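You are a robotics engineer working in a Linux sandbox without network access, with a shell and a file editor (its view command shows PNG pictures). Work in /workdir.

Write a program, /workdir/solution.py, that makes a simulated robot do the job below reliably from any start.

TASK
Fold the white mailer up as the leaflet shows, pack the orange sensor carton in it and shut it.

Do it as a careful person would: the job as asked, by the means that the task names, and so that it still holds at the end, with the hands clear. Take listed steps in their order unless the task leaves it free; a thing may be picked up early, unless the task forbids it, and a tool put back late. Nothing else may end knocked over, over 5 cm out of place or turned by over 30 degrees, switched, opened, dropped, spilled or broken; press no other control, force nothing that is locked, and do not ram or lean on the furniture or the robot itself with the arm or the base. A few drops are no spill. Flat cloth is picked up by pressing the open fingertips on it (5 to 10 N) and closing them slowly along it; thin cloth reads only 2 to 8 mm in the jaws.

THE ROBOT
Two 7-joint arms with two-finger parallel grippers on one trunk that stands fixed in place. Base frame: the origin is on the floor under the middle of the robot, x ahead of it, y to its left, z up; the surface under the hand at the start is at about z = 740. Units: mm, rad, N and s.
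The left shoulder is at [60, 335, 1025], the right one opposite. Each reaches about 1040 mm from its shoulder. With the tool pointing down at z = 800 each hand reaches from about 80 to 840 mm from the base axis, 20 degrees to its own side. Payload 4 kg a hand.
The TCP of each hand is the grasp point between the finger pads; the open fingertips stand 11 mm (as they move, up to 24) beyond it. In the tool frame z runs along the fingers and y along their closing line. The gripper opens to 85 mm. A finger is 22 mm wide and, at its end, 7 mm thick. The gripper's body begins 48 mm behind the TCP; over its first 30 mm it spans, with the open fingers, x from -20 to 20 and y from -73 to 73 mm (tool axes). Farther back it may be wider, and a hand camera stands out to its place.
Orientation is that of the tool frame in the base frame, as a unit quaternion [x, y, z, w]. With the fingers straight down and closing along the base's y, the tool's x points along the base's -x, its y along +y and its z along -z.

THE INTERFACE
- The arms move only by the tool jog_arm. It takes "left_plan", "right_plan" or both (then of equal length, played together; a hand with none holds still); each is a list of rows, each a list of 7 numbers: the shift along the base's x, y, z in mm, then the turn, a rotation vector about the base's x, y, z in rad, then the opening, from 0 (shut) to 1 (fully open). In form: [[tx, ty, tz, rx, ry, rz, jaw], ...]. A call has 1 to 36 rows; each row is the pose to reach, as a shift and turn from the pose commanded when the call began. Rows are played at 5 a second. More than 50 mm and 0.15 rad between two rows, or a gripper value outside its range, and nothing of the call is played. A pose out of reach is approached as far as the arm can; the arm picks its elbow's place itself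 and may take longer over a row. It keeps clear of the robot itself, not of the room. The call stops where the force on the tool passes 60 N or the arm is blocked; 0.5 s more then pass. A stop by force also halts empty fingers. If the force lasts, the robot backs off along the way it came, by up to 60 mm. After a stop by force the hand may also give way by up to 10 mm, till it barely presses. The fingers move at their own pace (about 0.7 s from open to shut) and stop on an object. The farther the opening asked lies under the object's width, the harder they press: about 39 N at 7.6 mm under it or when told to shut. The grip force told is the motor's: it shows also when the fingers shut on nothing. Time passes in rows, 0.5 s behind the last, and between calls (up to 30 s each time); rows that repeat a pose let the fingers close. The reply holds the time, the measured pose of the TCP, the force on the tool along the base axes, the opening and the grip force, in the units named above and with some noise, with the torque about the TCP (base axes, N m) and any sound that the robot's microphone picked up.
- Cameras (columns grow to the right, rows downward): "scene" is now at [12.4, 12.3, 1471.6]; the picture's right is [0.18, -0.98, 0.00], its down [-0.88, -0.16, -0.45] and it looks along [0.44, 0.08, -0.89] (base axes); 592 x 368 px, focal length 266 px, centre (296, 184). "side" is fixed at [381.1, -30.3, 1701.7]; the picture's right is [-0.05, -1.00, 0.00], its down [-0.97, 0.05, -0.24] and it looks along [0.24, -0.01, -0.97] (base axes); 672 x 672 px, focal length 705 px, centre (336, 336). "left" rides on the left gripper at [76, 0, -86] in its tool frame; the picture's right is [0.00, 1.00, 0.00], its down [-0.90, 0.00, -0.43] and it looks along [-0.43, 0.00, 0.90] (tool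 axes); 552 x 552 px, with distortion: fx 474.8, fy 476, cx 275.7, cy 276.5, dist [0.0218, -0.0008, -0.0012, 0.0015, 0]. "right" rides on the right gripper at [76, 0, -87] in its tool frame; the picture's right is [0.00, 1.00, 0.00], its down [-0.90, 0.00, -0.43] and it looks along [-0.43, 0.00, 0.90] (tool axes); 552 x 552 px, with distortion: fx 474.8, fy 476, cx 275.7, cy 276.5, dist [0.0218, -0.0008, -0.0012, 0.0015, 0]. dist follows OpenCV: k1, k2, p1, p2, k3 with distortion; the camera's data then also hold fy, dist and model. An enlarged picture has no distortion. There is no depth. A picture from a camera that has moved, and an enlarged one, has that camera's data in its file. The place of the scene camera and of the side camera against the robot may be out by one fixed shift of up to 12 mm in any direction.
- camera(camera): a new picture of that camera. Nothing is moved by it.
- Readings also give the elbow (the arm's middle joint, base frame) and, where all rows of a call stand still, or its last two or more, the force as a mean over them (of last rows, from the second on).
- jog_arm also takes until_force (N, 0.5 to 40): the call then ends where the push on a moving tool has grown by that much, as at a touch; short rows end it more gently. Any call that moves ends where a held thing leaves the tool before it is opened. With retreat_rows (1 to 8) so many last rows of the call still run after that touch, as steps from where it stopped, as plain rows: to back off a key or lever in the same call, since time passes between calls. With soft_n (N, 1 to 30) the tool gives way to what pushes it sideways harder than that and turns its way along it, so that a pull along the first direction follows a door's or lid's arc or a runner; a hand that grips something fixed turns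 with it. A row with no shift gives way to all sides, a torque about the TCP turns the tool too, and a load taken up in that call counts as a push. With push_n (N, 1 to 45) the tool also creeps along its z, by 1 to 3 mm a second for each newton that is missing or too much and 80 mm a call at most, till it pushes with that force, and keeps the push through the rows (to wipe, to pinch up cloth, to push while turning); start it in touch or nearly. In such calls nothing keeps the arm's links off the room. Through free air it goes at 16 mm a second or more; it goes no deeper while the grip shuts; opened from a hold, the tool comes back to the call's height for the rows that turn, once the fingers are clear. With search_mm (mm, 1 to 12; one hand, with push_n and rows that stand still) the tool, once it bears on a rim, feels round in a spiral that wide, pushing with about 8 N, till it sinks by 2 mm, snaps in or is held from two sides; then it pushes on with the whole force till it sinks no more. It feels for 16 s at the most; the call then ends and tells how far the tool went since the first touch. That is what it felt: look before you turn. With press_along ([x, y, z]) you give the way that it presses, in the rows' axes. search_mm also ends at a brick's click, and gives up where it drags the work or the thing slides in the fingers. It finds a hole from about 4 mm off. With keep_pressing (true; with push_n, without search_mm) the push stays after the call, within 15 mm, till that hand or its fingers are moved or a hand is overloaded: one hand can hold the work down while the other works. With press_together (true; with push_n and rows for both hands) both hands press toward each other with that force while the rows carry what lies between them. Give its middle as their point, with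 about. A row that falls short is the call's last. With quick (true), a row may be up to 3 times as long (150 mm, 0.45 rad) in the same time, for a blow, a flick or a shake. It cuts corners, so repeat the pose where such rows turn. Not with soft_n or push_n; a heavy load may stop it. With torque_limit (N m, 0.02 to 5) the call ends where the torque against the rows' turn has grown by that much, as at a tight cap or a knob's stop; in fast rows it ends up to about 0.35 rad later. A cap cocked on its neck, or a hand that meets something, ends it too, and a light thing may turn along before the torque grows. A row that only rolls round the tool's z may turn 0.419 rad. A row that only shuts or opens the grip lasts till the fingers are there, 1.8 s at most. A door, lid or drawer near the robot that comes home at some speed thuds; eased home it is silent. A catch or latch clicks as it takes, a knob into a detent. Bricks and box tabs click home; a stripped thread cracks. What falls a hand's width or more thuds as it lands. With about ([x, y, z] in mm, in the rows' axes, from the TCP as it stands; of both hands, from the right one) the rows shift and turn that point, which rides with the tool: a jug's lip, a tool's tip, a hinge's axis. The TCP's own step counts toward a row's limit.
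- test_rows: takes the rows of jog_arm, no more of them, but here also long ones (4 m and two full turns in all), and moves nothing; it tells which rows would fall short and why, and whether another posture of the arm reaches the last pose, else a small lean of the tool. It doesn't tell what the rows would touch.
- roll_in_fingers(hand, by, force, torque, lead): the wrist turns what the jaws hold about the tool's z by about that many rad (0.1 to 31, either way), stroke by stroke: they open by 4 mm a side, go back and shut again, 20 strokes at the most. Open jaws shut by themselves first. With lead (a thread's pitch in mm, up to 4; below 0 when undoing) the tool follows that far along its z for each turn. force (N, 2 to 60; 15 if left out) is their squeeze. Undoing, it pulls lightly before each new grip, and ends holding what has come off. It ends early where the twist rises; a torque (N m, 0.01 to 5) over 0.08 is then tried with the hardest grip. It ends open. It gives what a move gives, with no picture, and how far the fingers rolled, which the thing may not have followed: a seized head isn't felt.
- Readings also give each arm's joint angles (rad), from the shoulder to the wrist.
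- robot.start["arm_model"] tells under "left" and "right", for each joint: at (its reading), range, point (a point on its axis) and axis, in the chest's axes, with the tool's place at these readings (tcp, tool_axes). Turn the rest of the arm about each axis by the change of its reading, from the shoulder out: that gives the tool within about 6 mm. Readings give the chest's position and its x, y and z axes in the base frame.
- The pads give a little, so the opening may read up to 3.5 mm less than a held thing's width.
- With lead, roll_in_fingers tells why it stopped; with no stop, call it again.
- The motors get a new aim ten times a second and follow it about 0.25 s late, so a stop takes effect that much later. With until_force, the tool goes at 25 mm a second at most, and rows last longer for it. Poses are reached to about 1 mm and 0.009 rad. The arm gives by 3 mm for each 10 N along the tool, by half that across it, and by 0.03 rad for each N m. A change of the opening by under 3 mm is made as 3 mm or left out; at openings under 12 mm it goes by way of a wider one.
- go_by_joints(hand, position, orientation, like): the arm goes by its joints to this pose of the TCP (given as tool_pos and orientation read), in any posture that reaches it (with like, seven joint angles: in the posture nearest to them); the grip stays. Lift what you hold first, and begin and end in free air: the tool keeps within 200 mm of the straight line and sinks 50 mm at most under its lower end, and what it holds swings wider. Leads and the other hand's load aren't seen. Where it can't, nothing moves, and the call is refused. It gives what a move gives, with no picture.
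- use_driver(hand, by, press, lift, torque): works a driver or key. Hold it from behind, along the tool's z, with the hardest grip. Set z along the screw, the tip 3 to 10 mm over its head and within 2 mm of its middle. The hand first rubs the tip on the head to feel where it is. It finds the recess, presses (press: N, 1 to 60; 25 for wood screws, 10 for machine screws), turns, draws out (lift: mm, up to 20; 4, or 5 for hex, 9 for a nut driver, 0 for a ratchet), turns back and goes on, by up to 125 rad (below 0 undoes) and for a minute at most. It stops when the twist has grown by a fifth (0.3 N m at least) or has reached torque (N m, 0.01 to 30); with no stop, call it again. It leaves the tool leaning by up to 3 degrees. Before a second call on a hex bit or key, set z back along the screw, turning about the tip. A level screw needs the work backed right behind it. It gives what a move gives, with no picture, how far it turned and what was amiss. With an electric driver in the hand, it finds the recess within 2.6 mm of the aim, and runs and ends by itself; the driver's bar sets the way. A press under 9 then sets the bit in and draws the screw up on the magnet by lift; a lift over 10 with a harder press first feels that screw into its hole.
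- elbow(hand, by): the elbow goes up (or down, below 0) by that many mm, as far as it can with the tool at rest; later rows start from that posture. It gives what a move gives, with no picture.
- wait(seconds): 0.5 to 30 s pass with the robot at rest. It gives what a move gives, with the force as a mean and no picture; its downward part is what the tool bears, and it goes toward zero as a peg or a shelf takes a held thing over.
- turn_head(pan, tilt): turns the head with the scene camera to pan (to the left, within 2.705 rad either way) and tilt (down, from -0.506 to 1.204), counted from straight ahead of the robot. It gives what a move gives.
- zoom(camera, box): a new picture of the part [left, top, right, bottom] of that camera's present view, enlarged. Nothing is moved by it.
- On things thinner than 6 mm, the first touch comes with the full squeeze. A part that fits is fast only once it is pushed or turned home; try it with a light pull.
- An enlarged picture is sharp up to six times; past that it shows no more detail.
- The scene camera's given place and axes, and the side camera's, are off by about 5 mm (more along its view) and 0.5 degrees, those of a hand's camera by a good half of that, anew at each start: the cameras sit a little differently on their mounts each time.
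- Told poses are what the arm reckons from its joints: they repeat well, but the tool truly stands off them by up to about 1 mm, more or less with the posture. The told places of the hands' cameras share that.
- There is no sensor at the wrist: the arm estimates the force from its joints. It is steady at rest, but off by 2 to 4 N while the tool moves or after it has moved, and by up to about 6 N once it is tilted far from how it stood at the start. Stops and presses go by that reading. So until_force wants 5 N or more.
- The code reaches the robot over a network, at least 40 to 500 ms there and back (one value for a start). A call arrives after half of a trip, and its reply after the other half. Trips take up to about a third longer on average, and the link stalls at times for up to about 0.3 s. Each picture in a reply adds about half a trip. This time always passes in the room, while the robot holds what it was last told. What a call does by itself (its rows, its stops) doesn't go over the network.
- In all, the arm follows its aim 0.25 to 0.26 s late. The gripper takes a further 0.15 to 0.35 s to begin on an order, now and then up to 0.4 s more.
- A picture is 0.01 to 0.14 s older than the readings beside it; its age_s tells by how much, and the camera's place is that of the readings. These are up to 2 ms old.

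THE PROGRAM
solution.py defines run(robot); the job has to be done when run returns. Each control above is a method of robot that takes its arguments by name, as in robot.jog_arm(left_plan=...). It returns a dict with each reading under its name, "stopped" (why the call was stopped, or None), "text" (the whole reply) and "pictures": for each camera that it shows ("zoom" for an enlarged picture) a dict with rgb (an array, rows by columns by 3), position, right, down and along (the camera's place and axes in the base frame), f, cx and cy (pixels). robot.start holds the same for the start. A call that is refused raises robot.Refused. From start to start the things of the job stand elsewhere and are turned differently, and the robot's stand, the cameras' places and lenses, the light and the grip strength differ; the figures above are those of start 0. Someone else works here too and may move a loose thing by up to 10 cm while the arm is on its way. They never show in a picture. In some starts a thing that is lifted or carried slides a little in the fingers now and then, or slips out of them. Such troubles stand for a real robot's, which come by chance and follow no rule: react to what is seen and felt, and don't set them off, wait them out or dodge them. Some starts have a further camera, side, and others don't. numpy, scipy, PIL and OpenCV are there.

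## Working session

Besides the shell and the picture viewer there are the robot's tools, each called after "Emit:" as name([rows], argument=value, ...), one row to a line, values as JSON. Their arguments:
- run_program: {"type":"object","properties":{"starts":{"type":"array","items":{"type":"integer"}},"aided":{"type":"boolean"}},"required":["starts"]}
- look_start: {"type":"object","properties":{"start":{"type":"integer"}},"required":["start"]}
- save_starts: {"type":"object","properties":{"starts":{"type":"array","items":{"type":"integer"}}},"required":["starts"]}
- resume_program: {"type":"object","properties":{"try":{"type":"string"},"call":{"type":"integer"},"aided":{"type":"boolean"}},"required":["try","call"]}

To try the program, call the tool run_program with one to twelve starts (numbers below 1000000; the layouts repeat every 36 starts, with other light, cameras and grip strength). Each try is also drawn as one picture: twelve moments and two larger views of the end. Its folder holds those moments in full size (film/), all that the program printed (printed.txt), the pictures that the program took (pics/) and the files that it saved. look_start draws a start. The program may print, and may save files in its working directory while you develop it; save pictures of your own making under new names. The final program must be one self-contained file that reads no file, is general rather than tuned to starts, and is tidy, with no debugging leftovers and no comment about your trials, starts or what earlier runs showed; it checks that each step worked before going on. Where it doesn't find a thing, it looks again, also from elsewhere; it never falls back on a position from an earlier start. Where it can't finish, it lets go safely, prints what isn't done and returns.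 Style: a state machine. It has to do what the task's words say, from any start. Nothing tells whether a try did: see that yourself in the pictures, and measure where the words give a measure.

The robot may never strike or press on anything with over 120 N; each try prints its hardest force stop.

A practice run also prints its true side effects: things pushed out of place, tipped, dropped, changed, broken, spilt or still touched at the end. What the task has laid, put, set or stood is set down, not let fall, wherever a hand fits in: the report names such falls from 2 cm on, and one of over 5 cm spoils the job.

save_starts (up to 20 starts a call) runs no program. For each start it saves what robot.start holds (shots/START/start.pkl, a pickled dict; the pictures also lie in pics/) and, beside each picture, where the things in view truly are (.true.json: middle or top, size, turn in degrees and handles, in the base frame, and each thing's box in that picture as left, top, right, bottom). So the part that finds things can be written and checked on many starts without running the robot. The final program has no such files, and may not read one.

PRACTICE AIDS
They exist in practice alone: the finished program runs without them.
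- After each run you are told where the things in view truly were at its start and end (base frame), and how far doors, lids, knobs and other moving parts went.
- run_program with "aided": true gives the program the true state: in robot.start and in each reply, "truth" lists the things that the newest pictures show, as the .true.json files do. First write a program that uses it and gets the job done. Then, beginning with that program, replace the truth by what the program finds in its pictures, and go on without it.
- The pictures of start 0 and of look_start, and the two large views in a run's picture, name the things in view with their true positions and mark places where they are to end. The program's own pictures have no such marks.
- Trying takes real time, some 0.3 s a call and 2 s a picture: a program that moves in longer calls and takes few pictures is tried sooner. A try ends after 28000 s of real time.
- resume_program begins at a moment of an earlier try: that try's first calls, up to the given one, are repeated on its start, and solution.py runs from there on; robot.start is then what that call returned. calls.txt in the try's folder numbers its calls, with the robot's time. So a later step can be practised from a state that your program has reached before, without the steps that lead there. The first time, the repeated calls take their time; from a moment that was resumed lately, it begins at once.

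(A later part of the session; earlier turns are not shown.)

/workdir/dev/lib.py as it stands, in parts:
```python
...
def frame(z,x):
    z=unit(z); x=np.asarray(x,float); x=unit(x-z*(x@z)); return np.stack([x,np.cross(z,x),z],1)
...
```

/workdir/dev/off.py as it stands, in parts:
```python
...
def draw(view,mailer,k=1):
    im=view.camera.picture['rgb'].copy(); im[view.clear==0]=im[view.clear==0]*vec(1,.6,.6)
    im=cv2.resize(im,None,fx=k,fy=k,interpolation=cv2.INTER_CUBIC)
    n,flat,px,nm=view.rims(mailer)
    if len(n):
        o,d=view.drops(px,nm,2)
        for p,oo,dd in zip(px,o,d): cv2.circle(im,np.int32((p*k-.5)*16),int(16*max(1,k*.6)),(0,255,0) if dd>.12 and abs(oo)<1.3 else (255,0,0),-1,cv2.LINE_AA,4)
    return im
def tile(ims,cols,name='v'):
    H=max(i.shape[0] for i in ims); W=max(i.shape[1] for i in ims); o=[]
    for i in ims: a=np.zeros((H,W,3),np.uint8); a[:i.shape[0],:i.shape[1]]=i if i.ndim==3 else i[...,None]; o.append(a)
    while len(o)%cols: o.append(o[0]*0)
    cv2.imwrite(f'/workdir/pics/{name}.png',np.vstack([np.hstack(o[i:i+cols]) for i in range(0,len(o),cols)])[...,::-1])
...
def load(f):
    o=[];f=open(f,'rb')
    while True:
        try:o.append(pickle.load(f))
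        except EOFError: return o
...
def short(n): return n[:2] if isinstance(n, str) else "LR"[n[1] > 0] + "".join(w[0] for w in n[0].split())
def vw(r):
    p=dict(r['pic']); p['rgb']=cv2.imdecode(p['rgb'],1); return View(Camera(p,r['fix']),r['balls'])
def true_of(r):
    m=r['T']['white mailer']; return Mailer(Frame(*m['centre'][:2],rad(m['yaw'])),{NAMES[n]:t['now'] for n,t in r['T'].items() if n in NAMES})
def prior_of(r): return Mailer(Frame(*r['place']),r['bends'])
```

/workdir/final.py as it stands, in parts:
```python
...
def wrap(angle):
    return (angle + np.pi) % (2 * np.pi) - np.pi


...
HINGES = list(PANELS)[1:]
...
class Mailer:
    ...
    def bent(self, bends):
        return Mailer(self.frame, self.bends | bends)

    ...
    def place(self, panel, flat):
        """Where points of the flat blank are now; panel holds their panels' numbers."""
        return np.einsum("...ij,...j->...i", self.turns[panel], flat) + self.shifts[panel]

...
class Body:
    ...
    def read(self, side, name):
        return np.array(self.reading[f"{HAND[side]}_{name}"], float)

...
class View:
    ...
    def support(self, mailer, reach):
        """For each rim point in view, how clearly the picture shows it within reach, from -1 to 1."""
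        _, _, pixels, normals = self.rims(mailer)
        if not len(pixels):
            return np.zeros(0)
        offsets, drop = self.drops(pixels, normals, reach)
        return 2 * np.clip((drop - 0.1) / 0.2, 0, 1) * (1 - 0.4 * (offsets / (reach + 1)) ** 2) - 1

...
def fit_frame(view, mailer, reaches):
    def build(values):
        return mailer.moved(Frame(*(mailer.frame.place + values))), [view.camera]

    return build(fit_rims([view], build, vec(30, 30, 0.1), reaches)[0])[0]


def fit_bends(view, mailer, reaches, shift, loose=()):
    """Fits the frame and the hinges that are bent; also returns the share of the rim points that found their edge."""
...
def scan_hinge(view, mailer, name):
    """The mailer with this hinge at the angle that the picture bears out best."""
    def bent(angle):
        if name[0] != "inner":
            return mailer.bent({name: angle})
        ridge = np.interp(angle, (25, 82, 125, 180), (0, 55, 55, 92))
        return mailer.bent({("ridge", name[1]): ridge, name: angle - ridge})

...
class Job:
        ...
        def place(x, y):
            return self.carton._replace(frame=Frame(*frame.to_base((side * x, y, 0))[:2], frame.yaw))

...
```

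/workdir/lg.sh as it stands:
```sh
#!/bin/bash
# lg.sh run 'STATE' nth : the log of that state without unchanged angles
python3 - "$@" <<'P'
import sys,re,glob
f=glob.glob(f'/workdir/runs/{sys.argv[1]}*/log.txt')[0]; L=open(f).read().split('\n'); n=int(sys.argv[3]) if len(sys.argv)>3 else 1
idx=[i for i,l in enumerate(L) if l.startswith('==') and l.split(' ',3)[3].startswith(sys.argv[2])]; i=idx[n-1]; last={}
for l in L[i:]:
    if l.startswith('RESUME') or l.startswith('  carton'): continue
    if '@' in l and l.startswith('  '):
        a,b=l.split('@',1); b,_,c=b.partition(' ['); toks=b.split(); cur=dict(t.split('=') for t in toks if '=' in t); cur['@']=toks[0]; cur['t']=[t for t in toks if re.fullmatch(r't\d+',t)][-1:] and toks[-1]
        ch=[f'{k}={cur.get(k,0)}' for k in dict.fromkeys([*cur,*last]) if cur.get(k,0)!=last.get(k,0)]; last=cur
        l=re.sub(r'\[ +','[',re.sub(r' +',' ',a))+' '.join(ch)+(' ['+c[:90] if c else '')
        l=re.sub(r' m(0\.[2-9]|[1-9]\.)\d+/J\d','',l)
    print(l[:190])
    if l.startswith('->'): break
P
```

```bash
cd /workdir && for s in 126 131; do grep -h "^->\|SETBACK" data/log_056_$s.txt | cut -c1-150 | grep -A6 "CREASE -1"; done; ./lg.sh 056_start118 "FOLD_EARS -1" 1 | cut -c1-150; ./lg.sh 056_start131 "FOLD_EARS -1" 1 | cut -c1-150
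```

```text
->  CREASE -1 @435,-44,-89.7 fr=91 ba=90 li=8 Lfe=-25 Lbe=-16 Rfe=-25 Rbe=-16 
->  FOLD_EARS 1 @439,-51,-90.3 fr=83 ba=89 li=11 Lfe=-25 Lbe=-13 Rfe=90 Rbe=91 
->  FOLD_EARS -1 @443,-151,-96.8 fr=87 ba=77 li=12 tu=3 Lfe=90 Lbe=92 Rfe=90 Rbe=91 
->  STEER 1 @428,-40,-89.9 fr=88 ba=78 li=10 tu=3 Lfe=90 Lbe=92 Rfe=90 Rbe=91 
->  RAISE_SIDE 1 @430,-43,-90.4 fr=88 ba=74 li=9 tu=3 Lfe=90 Lbe=92 Rfe=90 Rbe=90 Ro=48 Ri=24 
->  RAISE_SIDE -1 @430,-42,-90.1 fr=88 ba=74 li=10 tu=3 Lfe=90 Lbe=92 Lo=47 Li=26 Rfe=90 Rbe=90 Ro=47 Ri=24 
SETBACK the tab did not click home
->  CREASE -1 @426,-20,-91.0 fr=90 ba=89 li=8 tu=-2 Lfe=-18 Lbe=-16 Lw=2 Rfe=-18 Rbe=-16 
->  FOLD_EARS 1 @430,-24,-90.8 fr=81 ba=88 li=12 Lfe=-19 Lbe=-13 Rfe=92 Rbe=91 
->  FOLD_EARS -1 @437,-53,-93.0 fr=86 ba=79 li=12 tu=2 Lfe=90 Lbe=90 Rfe=92 Rbe=91 
->  STEER 1 @414,-21,-89.6 fr=89 ba=79 li=11 tu=3 Lfe=90 Lbe=90 Rfe=92 Rbe=91 
->  RAISE_SIDE 1 @416,-23,-89.9 fr=89 ba=74 li=10 tu=2 Lfe=91 Lbe=90 Rfe=92 Rbe=91 Ro=48 Rr=2 Ri=25 
->  RAISE_SIDE -1 @416,-20,-89.9 fr=89 ba=73 li=12 tu=2 Lfe=91 Lbe=90 Lo=46 Lr=2 Li=27 Rfe=91 Rbe=90 Ro=47 Rr=2 Ri=25 
SETBACK the tab did not click home
== 199 496 FOLD_EARS -1
 200 505 L(-0 -1 -1|29.9) R(0 -1 -1|0.0) r[50 -8 106] fr=83 ba=90 li=9 tu=5 Lfe=-23 Lbe=-13 Rfe=94 Rbe=92 @=433,-48,-90.0 t=t0
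 201 506 L(1 0 -1|29.9) R(-0 -1 0|0.0) r[22 -7 92] ba=88 li=11 @=434,-45,-89.0
  glance err 0.7,-1.3,-0.6 {} share 0.95 views 1 cpu 0.1
 203 508 L(1 0 -0|29.9) R(1 -0 5|0.0) r[22 -9 3] ba=75 li=10 tu=65 @=435,-43,-89.0
 204 510 L(1 0 -1|29.9) R(-3 -5 26|0.0) r[22 -9 3] tu=64
  glance err 0.7,-1.2,-0.7 {ba:(92,75),tu:(3,64)} share 0.85 views 1 cpu 0.1
 206 515 L(1 0 -0|11.9) R(-4 -4 26|0.0) l[-249 -79 133] 
 207 518 L(3 -1 -0|11.9) R(-3 -4 26|0.0) l[-150 -102 55] m0.19/J4 
 208 520 L(1 -4 0|31.9) R(-3 -4 26|0.0) l[-114 -96 25] Lfe=-13
 209 523 L(3 1 -2|37.7) R(-3 -3 26|0.0) l[-85 -45 29] m0.10/J7 fr=88 Lfe=101
 210 525 L(2 1 -1|21.5) R(-3 -4 26|0.0) l[-62 -43 29] m0.08/J7 fr=87 Lfe=145
 211 527 L(5 1 0|7.2) R(-3 -3 26|0.0) l[-57 -49 29] m0.10/J7 fr=89 Lfe=172
 212 530 L(2 -3 0|31.9) R(-3 -4 26|0.0) l[-150 -42 25] m0.14/J7 fr=86 ba=76 Lfe=91
 213 536 L(1 -2 0|11.9) R(-3 -3 25|0.0) l[-149 24 105] @=436,-43,-89.0
 214 541 L(0 -2 0|11.9) R(-2 -3 25|0.0) l[-150 90 105] @=436,-42,-89.0
 215 543 L(1 -2 0|11.9) R(-2 -3 25|0.0) l[-150 102 56] 
 216 544 L(4 -1 -2|31.9) R(-2 -4 25|0.0) l[-114 96 24] m0.15/J7 ba=79 Lbe=-6
 217 548 L(2 0 -1|37.7) R(-2 -4 25|0.0) l[-85 45 29] m0.01/J7 ba=80 li=9 Lbe=100
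 218 550 L(6 3 -2|20.9) R(-2 -4 25|0.0) l[-65 45 29] m0.01/J7 ba=88 li=3 Lbe=144
 219 551 L(3 5 1|6.7) R(-2 -4 25|0.0) l[-61 52 29] m0.02/J7 ba=89 li=2 Lbe=172
 220 555 L(2 -2 1|31.6) R(-2 -3 25|0.0) l[-150 42 25] m0.00/J7 ba=86 li=8 Lbe=91 @=435,-42,-89.0
== 220 555 WITHDRAW
 221 556 L(4 -4 -2|31.6) R(-2 -3 25|0.0) l[-226 41 69] m0.08/J7 ba=85
 222 558 L(3 -3 -2|31.6) R(0 0 -2|0.0) r[36 -18 88] ba=79 tu=56 Lfe=90 @=438,-96,-86.0 t=t16
 223 563 L(0 0 -1|31.6) R(0 -0 -1|29.9) l[-426 -8 258] r[330 -16 261] ba=77 li=9 tu=54 @=441,-105,-90.0 t=t0
 224 564 L(-0 -2 -2|31.6) R(-0 1 -1|29.9) l[-445 -10 277] r[356 -17 276] 
== 224 564 INSPECT
 225 569 L(2 -1 0|85.3) R(0 0 -1|29.9) l[-93 28 300] 
  mailer FAILED [0.13, 0.12, 0.19, 0.17, 0.16, 0.13, 0.13, 0.11, 0.16, 0.17, 0.21, 0.24]
 227 602 L(2 -2 -0|29.6) R(0 -0 -1|29.9) l[-444 -11 275] r[356 -16 276] 
  mailer err -0.2,-1.0,0.3 {tu:(3,54)} share 0.22,0.92,0.92 views 3 cpu 8.8
->  FOLD_EARS -1 @440,-105,-89.7 fr=85 ba=77 li=9 tu=3 Lfe=90 Lbe=91 Rfe=94 Rbe=92 
== 207 518 FOLD_EARS -1
 208 528 L(0 -1 3|30.4) R(-0 -1 0|0.0) r[51 -7 106] fr=81 ba=87 li=13 tu=5 Lfe=-18 Lbe=-12 Rfe=91 Rbe=91 @=429,-26,-91.0 t=t0
 209 529 L(0 -1 3|30.4) R(0 -1 2|0.0) r[21 -8 92] ba=86 li=16 @=432,-20,-90.0
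  glance err -2.0,0.8,0.3 {} share 0.95 views 1 cpu 0.1
 211 531 L(0 -1 2|30.4) R(0 -3 5|0.0) r[23 -8 4] ba=70 tu=65 @=436,-15,-90.0
 212 533 L(0 -1 2|30.4) R(-3 -8 25|0.0) r[23 -8 3] tu=63
  glance err -2.1,0.9,0.1 {ba:(89,70),tu:(2,63)} share 0.81 views 1 cpu 0.1
 214 538 L(2 2 6|12.5) R(-3 -6 24|0.0) l[-239 -81 133] @=436,-14,-90.0
 215 542 L(2 4 6|12.5) R(-3 -6 24|0.0) l[-150 -102 55] 
 216 544 L(0 2 4|32.3) R(-3 -5 24|0.0) l[-114 -96 25] Lfe=-10
 217 548 L(1 6 4|35.1) R(-2 -5 24|0.0) l[-85 -44 30] m0.10/J7 fr=87 Lfe=97
 218 549 L(0 6 5|21.6) R(-2 -5 24|0.0) l[-63 -43 29] m0.08/J7 fr=89 Lfe=142
 219 551 L(1 6 5|6.9) R(-2 -5 24|0.0) l[-58 -50 29] m0.10/J7 fr=90 Lfe=172
 220 555 L(1 -0 5|32.3) R(-2 -5 24|0.0) l[-150 -42 25] m0.13/J7 fr=87 Lfe=91 @=437,-14,-90.0
 221 560 L(3 1 4|12.5) R(-2 -4 24|0.0) l[-150 24 105] 
 222 566 L(-0 3 5|12.5) R(-2 -4 24|0.0) l[-149 90 105] @=437,-13,-90.0
 223 568 L(0 4 4|12.5) R(-2 -4 23|0.0) l[-150 103 56] 
 224 569 L(4 2 5|32.1) R(-2 -4 24|0.0) l[-114 95 24] ba=78 Lbe=-6
 225 573 L(1 6 5|35.1) R(-2 -4 26|0.0) l[-86 44 28] m0.04/J7 ba=77 li=13 Lbe=96
 226 576 L(5 7 3|21.6) R(-2 -5 26|0.0) l[-64 45 29] m0.03/J7 ba=87 li=6 Lbe=142
 227 577 L(2 8 6|6.9) R(-1 -5 26|0.0) l[-59 51 29] m0.06/J7 ba=89 li=3 Lbe=172
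 228 581 L(3 1 6|32.1) R(-1 -4 25|0.0) l[-151 42 25] m0.05/J7 ba=84 li=11 Lbe=90 @=436,-12,-90.0
== 228 581 WITHDRAW
 229 583 L(2 3 5|32.1) R(-1 -4 25|0.0) l[-226 41 68] m0.14/J7 ba=83
 230 585 L(2 3 5|32.1) R(-1 0 2|0.0) r[40 -21 89] ba=79 li=13 tu=54 @=436,-55,-93.0
 231 590 L(1 -1 2|29.3) R(-1 0 1|30.0) l[-397 -13 258] r[358 -17 261] 
 232 591 L(0 -2 1|29.3) R(-1 -1 2|30.0) l[-414 -16 277] r[386 -18 276] 
== 232 591 INSPECT
 233 595 L(0 -1 2|29.3) R(-1 1 1|85.3) r[93 28 299] 
  mailer err 2.0,13.3,-5.4 {fr:(77,87),ba:(101,79),tu:(3,54),Lfe:(84,91),Lbe:(84,90)} hand share 0.30,0.33,0.25 views 1 cpu 11.4
 235 611 L(0 -1 2|29.3) R(-0 0 0|29.5) l[-413 -16 276] r[387 -18 276] 
  mailer err -1.6,0.6,0.0 {tu:(2,54)} share 0.31,0.87,0.88 views 3 cpu 9.0
->  FOLD_EARS -1 @437,-53,-93.0 fr=86 ba=79 li=12 tu=2 Lfe=90 Lbe=90 Rfe=92 Rbe=91 
```

```bash
cd /workdir && ./lg.sh 056_start132 "CREASE 1" 1 | cut -c1-190; for f in data/log_056_*.txt; do echo -n "${f:13:3}: "; grep -h "^->  FOLD_EARS -1" $f | head -1 | cut -c17-120; done;  for f in data/log_055_*.txt; do echo -n "${f:13:3}: "; grep -h "^->  FOLD_EARS -1" $f | head -1 | cut -c17-120; done
```

```text
== 128 296 CREASE 1
 129 305 L(0 -1 1|74.3) R(-2 -1 0|29.9) l[-169 -1 74] fr=51 ba=79 li=9 @=410,19,-90.0 t=t0
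  glance err 0.4,0.3,0.7 {} share 0.96 views 1 cpu 0.1
 131 308 L(-0 1 8|74.3) R(-2 -1 0|29.9) l[-171 1 8] 
 132 310 L(-2 2 28|77.3) R(-2 -2 0|29.9) l[-171 1 7] 
  glance err 0.5,0.3,0.7 {} share 0.97 views 1 cpu 0.1
 134 314 L(-2 2 29|77.3) R(-3 0 -1|0.0) r[29 122 222] 
 135 316 L(-2 2 29|77.3) R(-1 -1 -0|0.0) r[27 121 31] 
 136 319 L(-1 2 29|77.3) R(2 -0 2|0.0) r[27 33 32] ba=133 li=8
 137 322 L(-1 2 29|77.3) R(6 -2 18|0.0) r[27 27 26] ba=142 Lbe=-10 Rbe=-10
 138 333 L(-1 2 29|77.3) R(3 -1 13|0.0) ba=149 Lbe=-32 Rbe=-32
 139 335 L(-2 2 29|77.3) R(-1 -0 1|0.0) r[28 63 43] ba=90 Lbe=-14 Rbe=-14
 140 338 L(-2 2 29|77.3) R(-0 -1 -1|0.0) r[28 122 223] 
== 140 338 WITHDRAW
 141 339 L(-0 0 1|74.1) R(-0 -0 -1|0.0) l[-191 0 48]  ['stopped in row 4 (left hand): the held thing left the tool; the commanded pose is now the
 142 340 L(1 -1 0|74.1) R(0 -1 -0|0.0) l[-210 1 93] 
 143 344 L(0 0 -1|29.9) R(-1 0 1|29.9) l[-381 14 277] r[419 4 276] 
== 143 344 INSPECT
 144 348 L(0 -0 0|29.9) R(-1 -1 1|85.1) r[93 27 299] 
  mailer err 1.7,2.5,0.1 {} hand share 0.80,0.79,0.78 views 1 cpu 8.6
 146 361 L(2 -1 -0|29.9) R(-1 0 0|29.9) l[-381 14 276] r[419 4 277] 
  mailer err 0.4,-0.3,0.6 {ba:(114,90),tu:(110,-2),Lbe:(97,-14),Rbe:(4,-14)} share 0.69,0.92 views 1 cpu 4.3
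->  CREASE 1 @410,19,-89.4 fr=51 ba=114 li=10 tu=110 Lbe=97 Rbe=4 
115:  @457,-40,-90.8 fr=83 ba=89 li=6 Lfe=90 Lbe=90 Rfe=91 Rbe=91 
116:  @433,79,-90.1 fr=85 ba=88 li=5 Lfe=90 Lbe=90 Rfe=93 Rbe=92 Rw=2 
118:  @440,-105,-89.7 fr=85 ba=77 li=9 tu=3 Lfe=90 Lbe=91 Rfe=94 Rbe=92 
119: 125:  @432,-21,-89.5 fr=87 ba=87 li=5 Lfe=89 Lbe=92 Rfe=93 Rbe=91 
126:  @443,-151,-96.8 fr=87 ba=77 li=12 tu=3 Lfe=90 Lbe=92 Rfe=90 Rbe=91 
128:  @417,-41,-89.8 fr=85 ba=89 li=6 tu=-2 Lfe=91 Lbe=91 Rfe=92 Rbe=90 
131:  @437,-53,-93.0 fr=86 ba=79 li=12 tu=2 Lfe=90 Lbe=90 Rfe=92 Rbe=91 
132:  @412,11,-90.8 fr=40 ba=113 li=12 tu=110 Lfe=91 Lbe=96 Rfe=90 Rbe=92 
134: 135:  @424,-23,-90.1 fr=85 ba=88 li=6 tu=6 Lfe=91 Lbe=93 Rfe=95 Rbe=93 
136:  @432,-20,-89.5 fr=87 ba=86 li=6 tu=-2 Lfe=90 Lbe=89 Rfe=92 Rbe=91 
101:  @416,37,-89.8 fr=85 ba=88 li=6 tu=-2 Lfe=90 Lbe=89 Rfe=91 Rbe=90 
107:  @429,-20,-89.4 fr=85 ba=86 li=7 tu=-2 Lfe=91 Lbe=91 Rfe=94 Rbe=93 
73.:  @415,22,-91.0 fr=89 ba=87 li=9 tu=-3 Lfe=93 Lbe=90 Rfe=92 Rbe=90 
76.:  @395,-22,-90.1 fr=86 ba=85 li=7 tu=-2 Lfe=93 Lbe=90 Rfe=91 Rbe=93 
79.:  @458,-39,-89.3 fr=83 ba=89 li=5 Lfe=90 Lbe=90 Rfe=94 Rbe=93 
80.: 81.:  @476,21,-83.0 fr=86 ba=88 li=7 tu=-3 Lfe=92 Lbe=91 Rfe=94 Rbe=91 
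84.:  @431,-20,-90.7 fr=85 ba=88 li=6 tu=-3 Lfe=91 Lbe=90 Rfe=90 Rbe=91 
87.:  @438,-41,-88.2 fr=85 ba=89 li=5 Lfe=90 Lbe=91 Rfe=92 Rbe=90 
88.:  @428,-19,-89.5 fr=85 ba=86 li=5 Lfe=91 Lbe=91 Rfe=91 Rbe=91 
91.:  @416,61,-82.1 fr=86 ba=86 li=9 tu=-4 Lfe=89 Lbe=90 Rfe=94 Rbe=91 
93.:  @431,-21,-89.7 fr=85 ba=88 li=6 tu=-3 Lfe=90 Lbe=89 Rfe=93 Rbe=91 
```

```bash
cd /workdir && cat > v3.py <<'EOF'
exec(open('dev/off.py').read())
import sys
ims=[]
for a in sys.argv[1:]:
    run,call,*k=a.split(':')
    r=[r for r in load(f'data/looks_{run}.pkl') if r['kind']=='mailer' and r['call']==int(call)][0]
    v=vw(r); t=true_of(r); t=fit_bends(v,t,(6,4,3,2),5)[0]
    s=lambda im:cv2.resize(im,None,fx=480/max(im.shape[:2]),fy=480/max(im.shape[:2]),interpolation=cv2.INTER_AREA)
    ims+=[s(v.camera.picture['rgb']),s(draw(v,t,2)),s(np.uint8((v.cardness+1)*127))]
    print(a,v.camera.picture['rgb'].shape,v.support(t,1.5).sum(),len(v.support(t,1.5)))
tile(ims,3)
EOF
python3 v3.py 056_132:147 056_132:145 055_73:452
```

```text
056_132:147 (368, 592, 3) 165.96281102916095 244
056_132:145 (552, 552, 3) 142.31527087226613 189
055_73:452 (368, 592, 3) 92.02009508263252 193
```

View /workdir/pics/v.png

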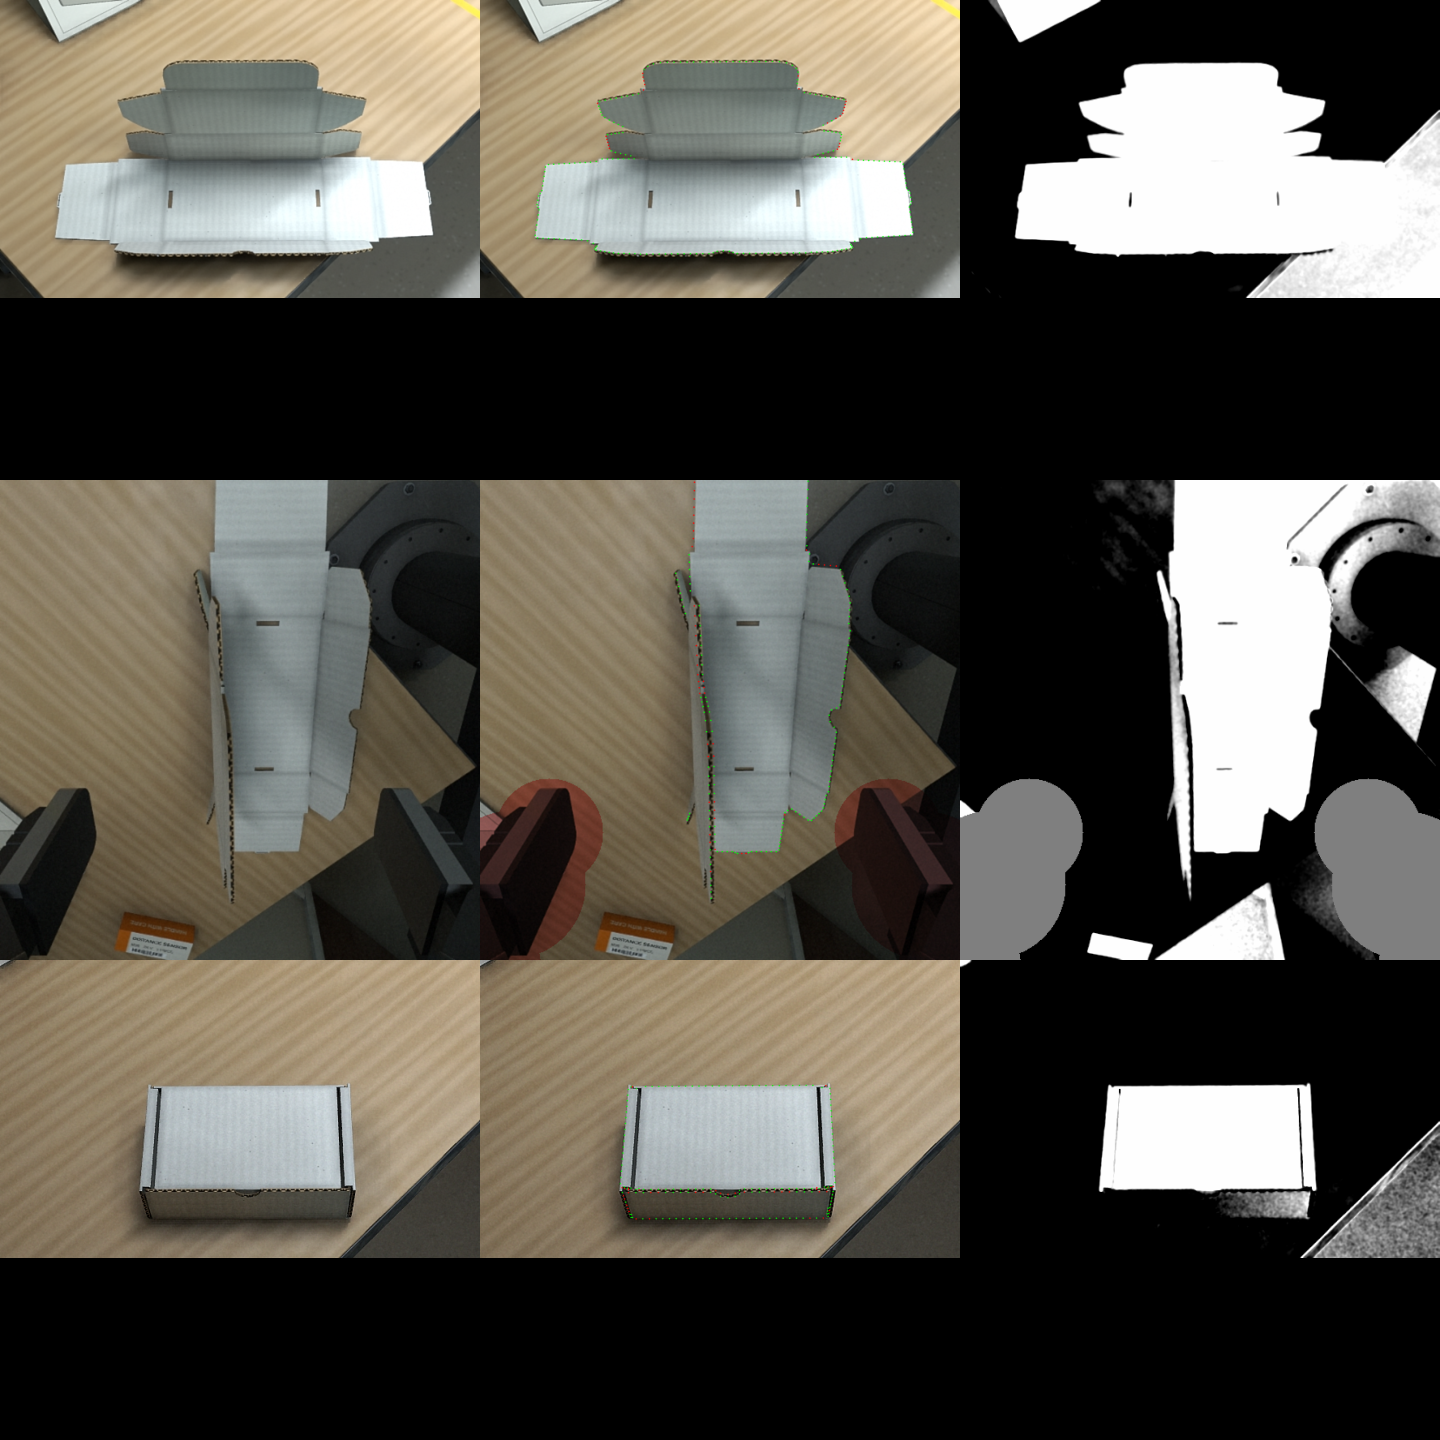

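```bash
cd /workdir && cat > t14.py <<'EOF'
exec(open('dev/off.py').read())
import sys
def sh(m): return "@%.0f,%.0f,%.1f " % (*m.frame.place[:2], deg(wrap(m.frame.yaw))) + " ".join(f"{short(n)}={v:.0f}" for n, v in m.bends.items() if abs(v) > 1.5)
for a in sys.argv[1:]:
    run,call,*k=a.split(':')
    r=[r for r in load(f'data/looks_{run}.pkl') if r['kind']=='mailer' and r['call']==int(call)][0]
    v=vw(r); t=true_of(r); e=prior_of(r); H=r['hinges']; hs=[h for h in H if h[0]!='ridge']
    S=lambda m:'%.0f/%.0f/%d'%(v.support(m,3.5).sum(),v.support(m,1.5).sum(),len(v.support(m,1.5)))
    print('true',sh(t),S(t))
    for m in (e,e.bent(H)):
        print('start',sh(m),S(m)); m=fit_frame(v,m,(20,12,8,5,3)); print(' frame',sh(m),S(m))
        for n in sorted(hs,key=HINGES.index): m=scan_hinge(v,m,n); print('  ',short(n),round(m[n]),S(m))
        m,s=fit_bends(v,m,(9,6,4,3,2,2),10,hs); print(' ',sh(m),S(m),s)
EOF
python3 t14.py 056_132:147 055_73:452; grep -h "mailer.*hand\|mailer FAILED" data/log_056_1{15,16,25,28,35,36}.txt | cut -c10-130
```

```text
true @410,19,-90.0 fr=51 ba=90 li=8 Lbe=-14 Rbe=-14 155/82/242
start @410,19,-89.3 fr=51 ba=91 li=8 Lbe=-20 Rbe=-20 103/51/242
 frame @410,19,-89.4 fr=51 ba=91 li=8 Lbe=-20 Rbe=-20 96/62/242
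   fr 51 96/62/242
   ba 109 98/97/187
   li 7 100/98/186
   tu 2 101/99/185
   Lbe -21 101/99/185
   Rbe -18 103/99/189
  @410,19,-89.4 fr=51 ba=103 li=11 tu=15 Lbe=-15 Rbe=-15 88/78/237 0.6919831223628692
start @410,19,-89.3 fr=51 ba=79 li=8 45/29/240
 frame @410,19,-89.4 fr=51 ba=79 li=8 46/31/240
   fr 51 46/31/240
   ba 111 86/85/175
   li 8 86/85/175
   tu 110 110/109/151
   Lbe 97 116/114/162
   Rbe 6 121/118/164
  @410,19,-89.4 fr=51 ba=114 li=10 tu=110 Lbe=97 Rbe=4 136/131/168 0.9216867469879518
true @417,21,-90.0 fr=89 ba=91 li=91 tu=89 Lfe=89 Lbe=89 Lo=90 Lr=94 Li=86 Lw=103 Rfe=89 Rbe=89 Ro=90 Rr=91 Ri=89 Rw=103 118/63/186
start @416,21,-90.2 fr=88 ba=87 li=91 tu=89 Lfe=62 Lbe=89 Lo=88 Lr=92 Li=90 Lw=103 Rfe=72 Rbe=78 Ro=88 Ri=8 Rw=103 65/-66/219
 frame @418,21,-90.1 fr=88 ba=87 li=91 tu=89 Lfe=62 Lbe=89 Lo=88 Lr=92 Li=90 Lw=103 Rfe=72 Rbe=78 Ro=88 Ri=8 Rw=103 59/24/218
   li 41 87/49/191
   tu -13 94/48/243
   Lw 37 104/60/228
   Rw 91 117/73/228
  @418,21,-90.1 fr=88 ba=87 li=40 tu=-8 Lfe=62 Lbe=89 Lo=88 Lr=92 Li=90 Lw=37 Rfe=71 Rbe=78 Ro=88 Ri=8 Rw=91 105/62/238 0.680672268907563
start @416,21,-90.2 fr=88 ba=87 li=2 tu=39 Lfe=62 Lbe=89 Lo=88 Lr=92 Li=90 Lw=101 Rfe=72 Rbe=78 Ro=88 Ri=8 Rw=102 -30/-119/272
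 frame @418,21,-90.1 fr=88 ba=87 li=2 tu=39 Lfe=62 Lbe=89 Lo=88 Lr=92 Li=90 Lw=101 Rfe=72 Rbe=78 Ro=88 Ri=8 Rw=102 6/-31/272
   li 60 48/17/216
   tu 92 59/23/218
   Lw 91 57/21/220
   Rw 88 71/32/234
  @418,21,-90.1 fr=88 ba=92 li=57 tu=92 Lfe=62 Lbe=89 Lo=88 Lr=92 Li=90 Lw=91 Rfe=71 Rbe=77 Ro=88 Ri=8 Rw=87 81/60/187 0.7379679144385026
err 1.6,-0.8,0.3 {} hand share 0.96 views 1 cpu 0.2
err 0.3,2.3,0.2 {} hand share 0.99 views 1 cpu 0.2
err 1.4,0.0,0.2 {} hand share 0.98,0.98 views 1 cpu 0.8
err -1.3,2.4,0.6 {} hand share 0.88,0.88 views 1 cpu 0.9
err 0.8,0.6,0.6 {} hand share 0.90,0.90 views 1 cpu 1.0
err -1.4,1.8,0.6 {} hand share 0.87,0.72 views 1 cpu 2.5
err 0.9,1.2,0.6 {} hand share 0.89,0.90 views 1 cpu 4.2
err -1.3,1.2,0.5 {} hand share 0.87,0.88 views 1 cpu 4.4
err 1.3,0.2,0.1 {} hand share 0.83,0.87 views 1 cpu 0.7
err 0.2,1.8,0.1 {} hand share 0.93,0.94 views 1 cpu 2.6
err 0.9,-0.1,0.2 {} hand share 0.86,0.87 views 1 cpu 2.7
err -0.5,2.3,0.2 {Ro:(63,48),Rr:(32,1)} hand share 0.80,0.82,0.80 views 1 cpu 2.9
err 1.2,1.4,-0.0 {Lo:(63,48),Li:(3,24)} hand share 0.88,0.88 views 1 cpu 1.6
err 0.1,2.1,0.2 {} hand share 0.82,0.83,0.81 views 1 cpu 1.4
err 1.0,-0.8,0.5 {} hand share 0.79,0.78,0.77 views 1 cpu 1.2
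err 0.4,2.3,-0.0 {} hand share 0.51,0.74,0.73 views 1 cpu 2.3
err 1.7,1.0,-0.1 {} hand share 0.53,0.83,0.83 views 1 cpu 5.2
err 0.4,3.5,0.8 {tu:(71,88)} hand share 0.63,0.61,0.69 views 1 cpu 5.3
err 3.4,-0.5,0.3 {} hand share 0.97 views 1 cpu 0.2
err 3.5,-1.4,0.0 {} hand share 0.66,0.66,0.66 views 1 cpu 0.3
err 3.3,-0.6,-0.2 {} hand share 0.97,0.97 views 1 cpu 0.7
err 2.2,1.7,-0.5 {} hand share 0.85,0.85,0.85 views 1 cpu 1.6
err 2.4,2.2,0.6 {} hand share 0.96,0.96 views 1 cpu 1.0
err 2.9,1.3,0.2 {} hand share 0.91,0.73 views 1 cpu 2.4
err 2.7,1.3,0.3 {ba:(83,90),tu:(43,-2),Rbe:(0,-16)} hand share 0.84,0.75,0.74 views 1 cpu 7.7
err 3.3,1.2,0.1 {} hand share 0.93,0.92 views 1 cpu 3.6
err 3.3,0.6,-0.2 {} hand share 0.68,0.72,0.68 views 1 cpu 1.4
err 4.5,-0.1,0.1 {} hand share 0.89,0.90 views 1 cpu 2.6
err 3.4,1.6,-0.0 {} hand share 0.91,0.91 views 1 cpu 2.7
err 4.2,0.1,-0.3 {Ro:(84,48)} hand share 0.82,0.81,0.81 views 1 cpu 2.9
err 2.6,1.4,-0.0 {} hand share 0.89,0.82 views 1 cpu 1.6
err 2.4,0.4,-0.2 {} hand share 0.80,0.82,0.80 views 1 cpu 1.4
err 1.3,0.8,-0.4 {} hand share 0.73,0.76,0.74 views 1 cpu 1.3
err 3.7,-0.3,0.1 {} hand share 0.72,0.75,0.74 views 1 cpu 2.7
err -8.8,-1.1,-0.3 {Lw:(117,104),Rw:(95,103)} hand share 0.53,0.58,0.49 views 1 cpu 4.6
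err 3.6,1.1,-0.5 {tu:(70,89)} hand share 0.60,0.61,0.60 views 1 cpu 5.2
err 3.6,1.0,0.3 {} hand share 0.83,0.83,0.83 views 1 cpu 0.3
err -1.3,-2.3,0.1 {} hand share 0.68,0.68,0.68 views 1 cpu 0.3
err 4.0,1.3,0.0 {} hand share 0.85,0.86 views 1 cpu 0.9
err 0.0,-2.1,-0.3 {} hand share 0.77,0.77,0.77 views 1 cpu 1.3
err 2.0,3.0,0.0 {tu:(40,48)} hand share 0.89,0.89 views 1 cpu 0.9
err 0.9,-2.6,0.4 {} hand share 0.91,0.92 views 1 cpu 2.8
err 1.8,2.2,0.5 {} hand share 0.91,0.91 views 1 cpu 4.5
err 0.7,-1.8,-0.1 {} hand share 0.86,0.85 views 1 cpu 4.4
err 1.9,2.8,0.2 {} hand share 0.60,0.78,0.70 views 1 cpu 1.3
err 0.8,-2.5,0.4 {} hand share 0.75,0.78,0.77 views 1 cpu 5.2
err 1.5,2.7,0.4 {} hand share 0.87,0.86 views 1 cpu 2.8
err 0.3,-2.9,0.1 {Rr:(53,1)} hand share 0.77,0.82,0.81 views 1 cpu 3.0
err 2.4,2.5,0.5 {Lo:(49,89)} hand share 0.77,0.83,0.83 views 1 cpu 3.3
err -0.7,-2.3,0.3 {} hand share 0.63,0.63,0.64 views 1 cpu 1.4
err -9.6,1.9,0.2 {Lo:(100,90)} hand share 0.76,0.74,0.77 views 1 cpu 1.3
err 0.3,-1.6,0.1 {} hand share 0.78,0.77,0.78 views 1 cpu 2.5
err 2.4,2.4,0.3 {} hand share 0.44,0.74,0.74 views 1 cpu 5.0
err -0.5,-1.5,0.1 {tu:(67,88)} hand share 0.64,0.70,0.64 views 1 cpu 5.0
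err -0.1,-0.9,0.2 {} hand share 0.90 views 1 cpu 0.2
err -4.7,-4.2,0.3 {} hand share 0.43,0.43,0.43 views 1 cpu 0.3
err 0.1,-1.2,0.1 {} hand share 0.90,0.91 views 1 cpu 0.8
err -3.8,2.9,0.3 {} hand share 0.54,0.53,0.54 views 1 cpu 1.5
err -1.0,-0.5,-0.0 {} hand share 0.94,0.94 views 1 cpu 0.9
err -3.1,4.7,0.3 {} hand share 0.59,0.68,0.68 views 1 cpu 5.2
err -1.1,0.1,0.1 {} hand share 0.90,0.81 views 1 cpu 3.9
err -8.6,3.8,0.9 {} hand share 0.66,0.64,0.66 views 1 cpu 6.4
err -1.5,-0.0,0.1 {} hand share 0.69,0.69,0.70 views 1 cpu 1.3
err -7.1,3.4,0.6 {} hand share 0.77,0.78,0.78 views 1 cpu 5.3
err -1.3,-0.5,0.2 {} hand share 0.88,0.88 views 1 cpu 2.8
err -4.2,5.1,0.3 {} hand share 0.77,0.84,0.82 views 1 cpu 3.0
err -1.3,0.0,0.4 {Lo:(48,88)} hand share 0.89,0.85 views 1 cpu 1.4
err -3.5,4.1,0.4 {} hand share 0.83,0.83,0.83 views 1 cpu 1.3
err -2.3,-0.0,-0.2 {} hand share 0.72,0.70,0.70 views 1 cpu 1.2
err -4.1,4.7,-0.0 {} hand share 0.76,0.81,0.75 views 1 cpu 2.7
err -0.5,-0.4,0.4 {} hand share 0.54,0.70,0.73 views 1 cpu 5.1
err -3.2,4.3,0.6 {tu:(71,88)} hand share 0.72,0.74,0.68 views 1 cpu 5.0
err -3.2,-1.9,0.4 {} hand share 0.80,0.80,0.80 views 1 cpu 0.3
err -0.7,-2.6,0.8 {} hand share 0.63,0.64,0.64 views 1 cpu 0.3
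err -3.0,-1.9,0.4 {} hand share 0.79,0.80,0.80 views 1 cpu 0.3
err -0.7,-1.9,0.6 {} hand share 0.63,0.62,0.62 views 1 cpu 1.5
err 3.5,-0.7,0.1 {} hand share 0.79,0.79,0.79 views 1 cpu 1.2
err 2.7,-0.9,0.3 {} hand share 0.75,0.76,0.75 views 1 cpu 1.7
err 3.1,-0.9,0.5 {} hand share 0.93,0.81 views 1 cpu 2.7
err 4.8,-0.8,-0.3 {} hand share 0.86,0.73 views 1 cpu 4.4
err 1.9,-1.2,0.5 {} hand share 0.85,0.85 views 1 cpu 4.2
err 5.5,-0.3,-0.2 {} hand share 0.68,0.73,0.73 views 1 cpu 4.6
err 3.0,-1.6,-0.1 {} hand share 0.84,0.84,0.76 views 1 cpu 5.3
err 3.5,-0.5,-0.0 {} hand share 0.76,0.77,0.77 views 1 cpu 2.9
err 2.9,-1.7,0.4 {Lo:(47,88)} hand share 0.85,0.82 views 1 cpu 1.6
err 3.0,-0.4,0.6 {} hand share 0.75,0.77,0.72 views 1 cpu 1.3
err 2.0,-0.3,0.3 {} hand share 0.66,0.62,0.63 views 1 cpu 1.3
err 2.5,0.1,0.6 {} hand share 0.73,0.80,0.75 views 1 cpu 2.3
err 2.8,-0.8,-0.1 {} hand share 0.47,0.78,0.78 views 1 cpu 4.9
err 3.4,-0.2,-0.2 {tu:(65,88),Lw:(74,103)} hand share 0.65,0.62,0.64 views 1 cpu 5.0
err 3.6,4.4,-0.0 {} hand share 0.61,0.61,0.61 views 1 cpu 0.3
err 0.4,-0.4,-0.0 {} hand share 0.86 views 1 cpu 0.2
err 4.1,4.6,0.1 {} hand share 0.62,0.61,0.61 views 1 cpu 0.2
err -0.6,-0.9,-0.5 {} hand share 0.87,0.87 views 1 cpu 0.8
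err 5.2,3.5,0.4 {} hand share 0.83,0.83,0.81 views 1 cpu 1.5
err -1.8,-0.5,0.2 {} hand share 0.85,0.86 views 1 cpu 0.8
err 6.4,3.4,0.3 {} hand share 0.85,0.62 views 1 cpu 2.8
err -0.4,-0.3,0.4 {ba:(83,90),tu:(38,-3),Lbe:(0,-14)} hand share 0.74,0.74,0.68 views 1 cpu 8.4
err 5.9,3.6,-0.5 {} hand share 0.89,0.87 views 1 cpu 3.1
err 0.2,-0.5,-0.0 {} hand share 0.66,0.66,0.65 views 1 cpu 1.4
err 5.0,5.2,-0.5 {} hand share 0.87,0.91 views 1 cpu 2.7
err -0.7,-0.5,0.4 {} hand share 0.84,0.82,0.83 views 1 cpu 5.4
err 5.0,4.3,-0.5 {} hand share 0.83,0.85,0.83 views 1 cpu 3.1
err -0.9,-0.2,-0.3 {} hand share 0.77,0.79,0.78 views 1 cpu 3.0
err 5.0,4.4,-0.5 {} hand share 0.69,0.94,0.69 views 1 cpu 1.3
err 0.8,-1.4,-0.2 {} hand share 0.76,0.82,0.81 views 1 cpu 1.3
err 3.7,5.0,-0.2 {} hand share 0.60,0.63,0.61 views 1 cpu 2.7
err -1.1,-0.6,-0.3 {Rw:(115,103)} hand share 0.46,0.65,0.65 views 1 cpu 5.1
err 2.8,4.8,-0.4 {tu:(74,88)} hand share 0.81,0.71,0.78 views 1 cpu 4.9
```

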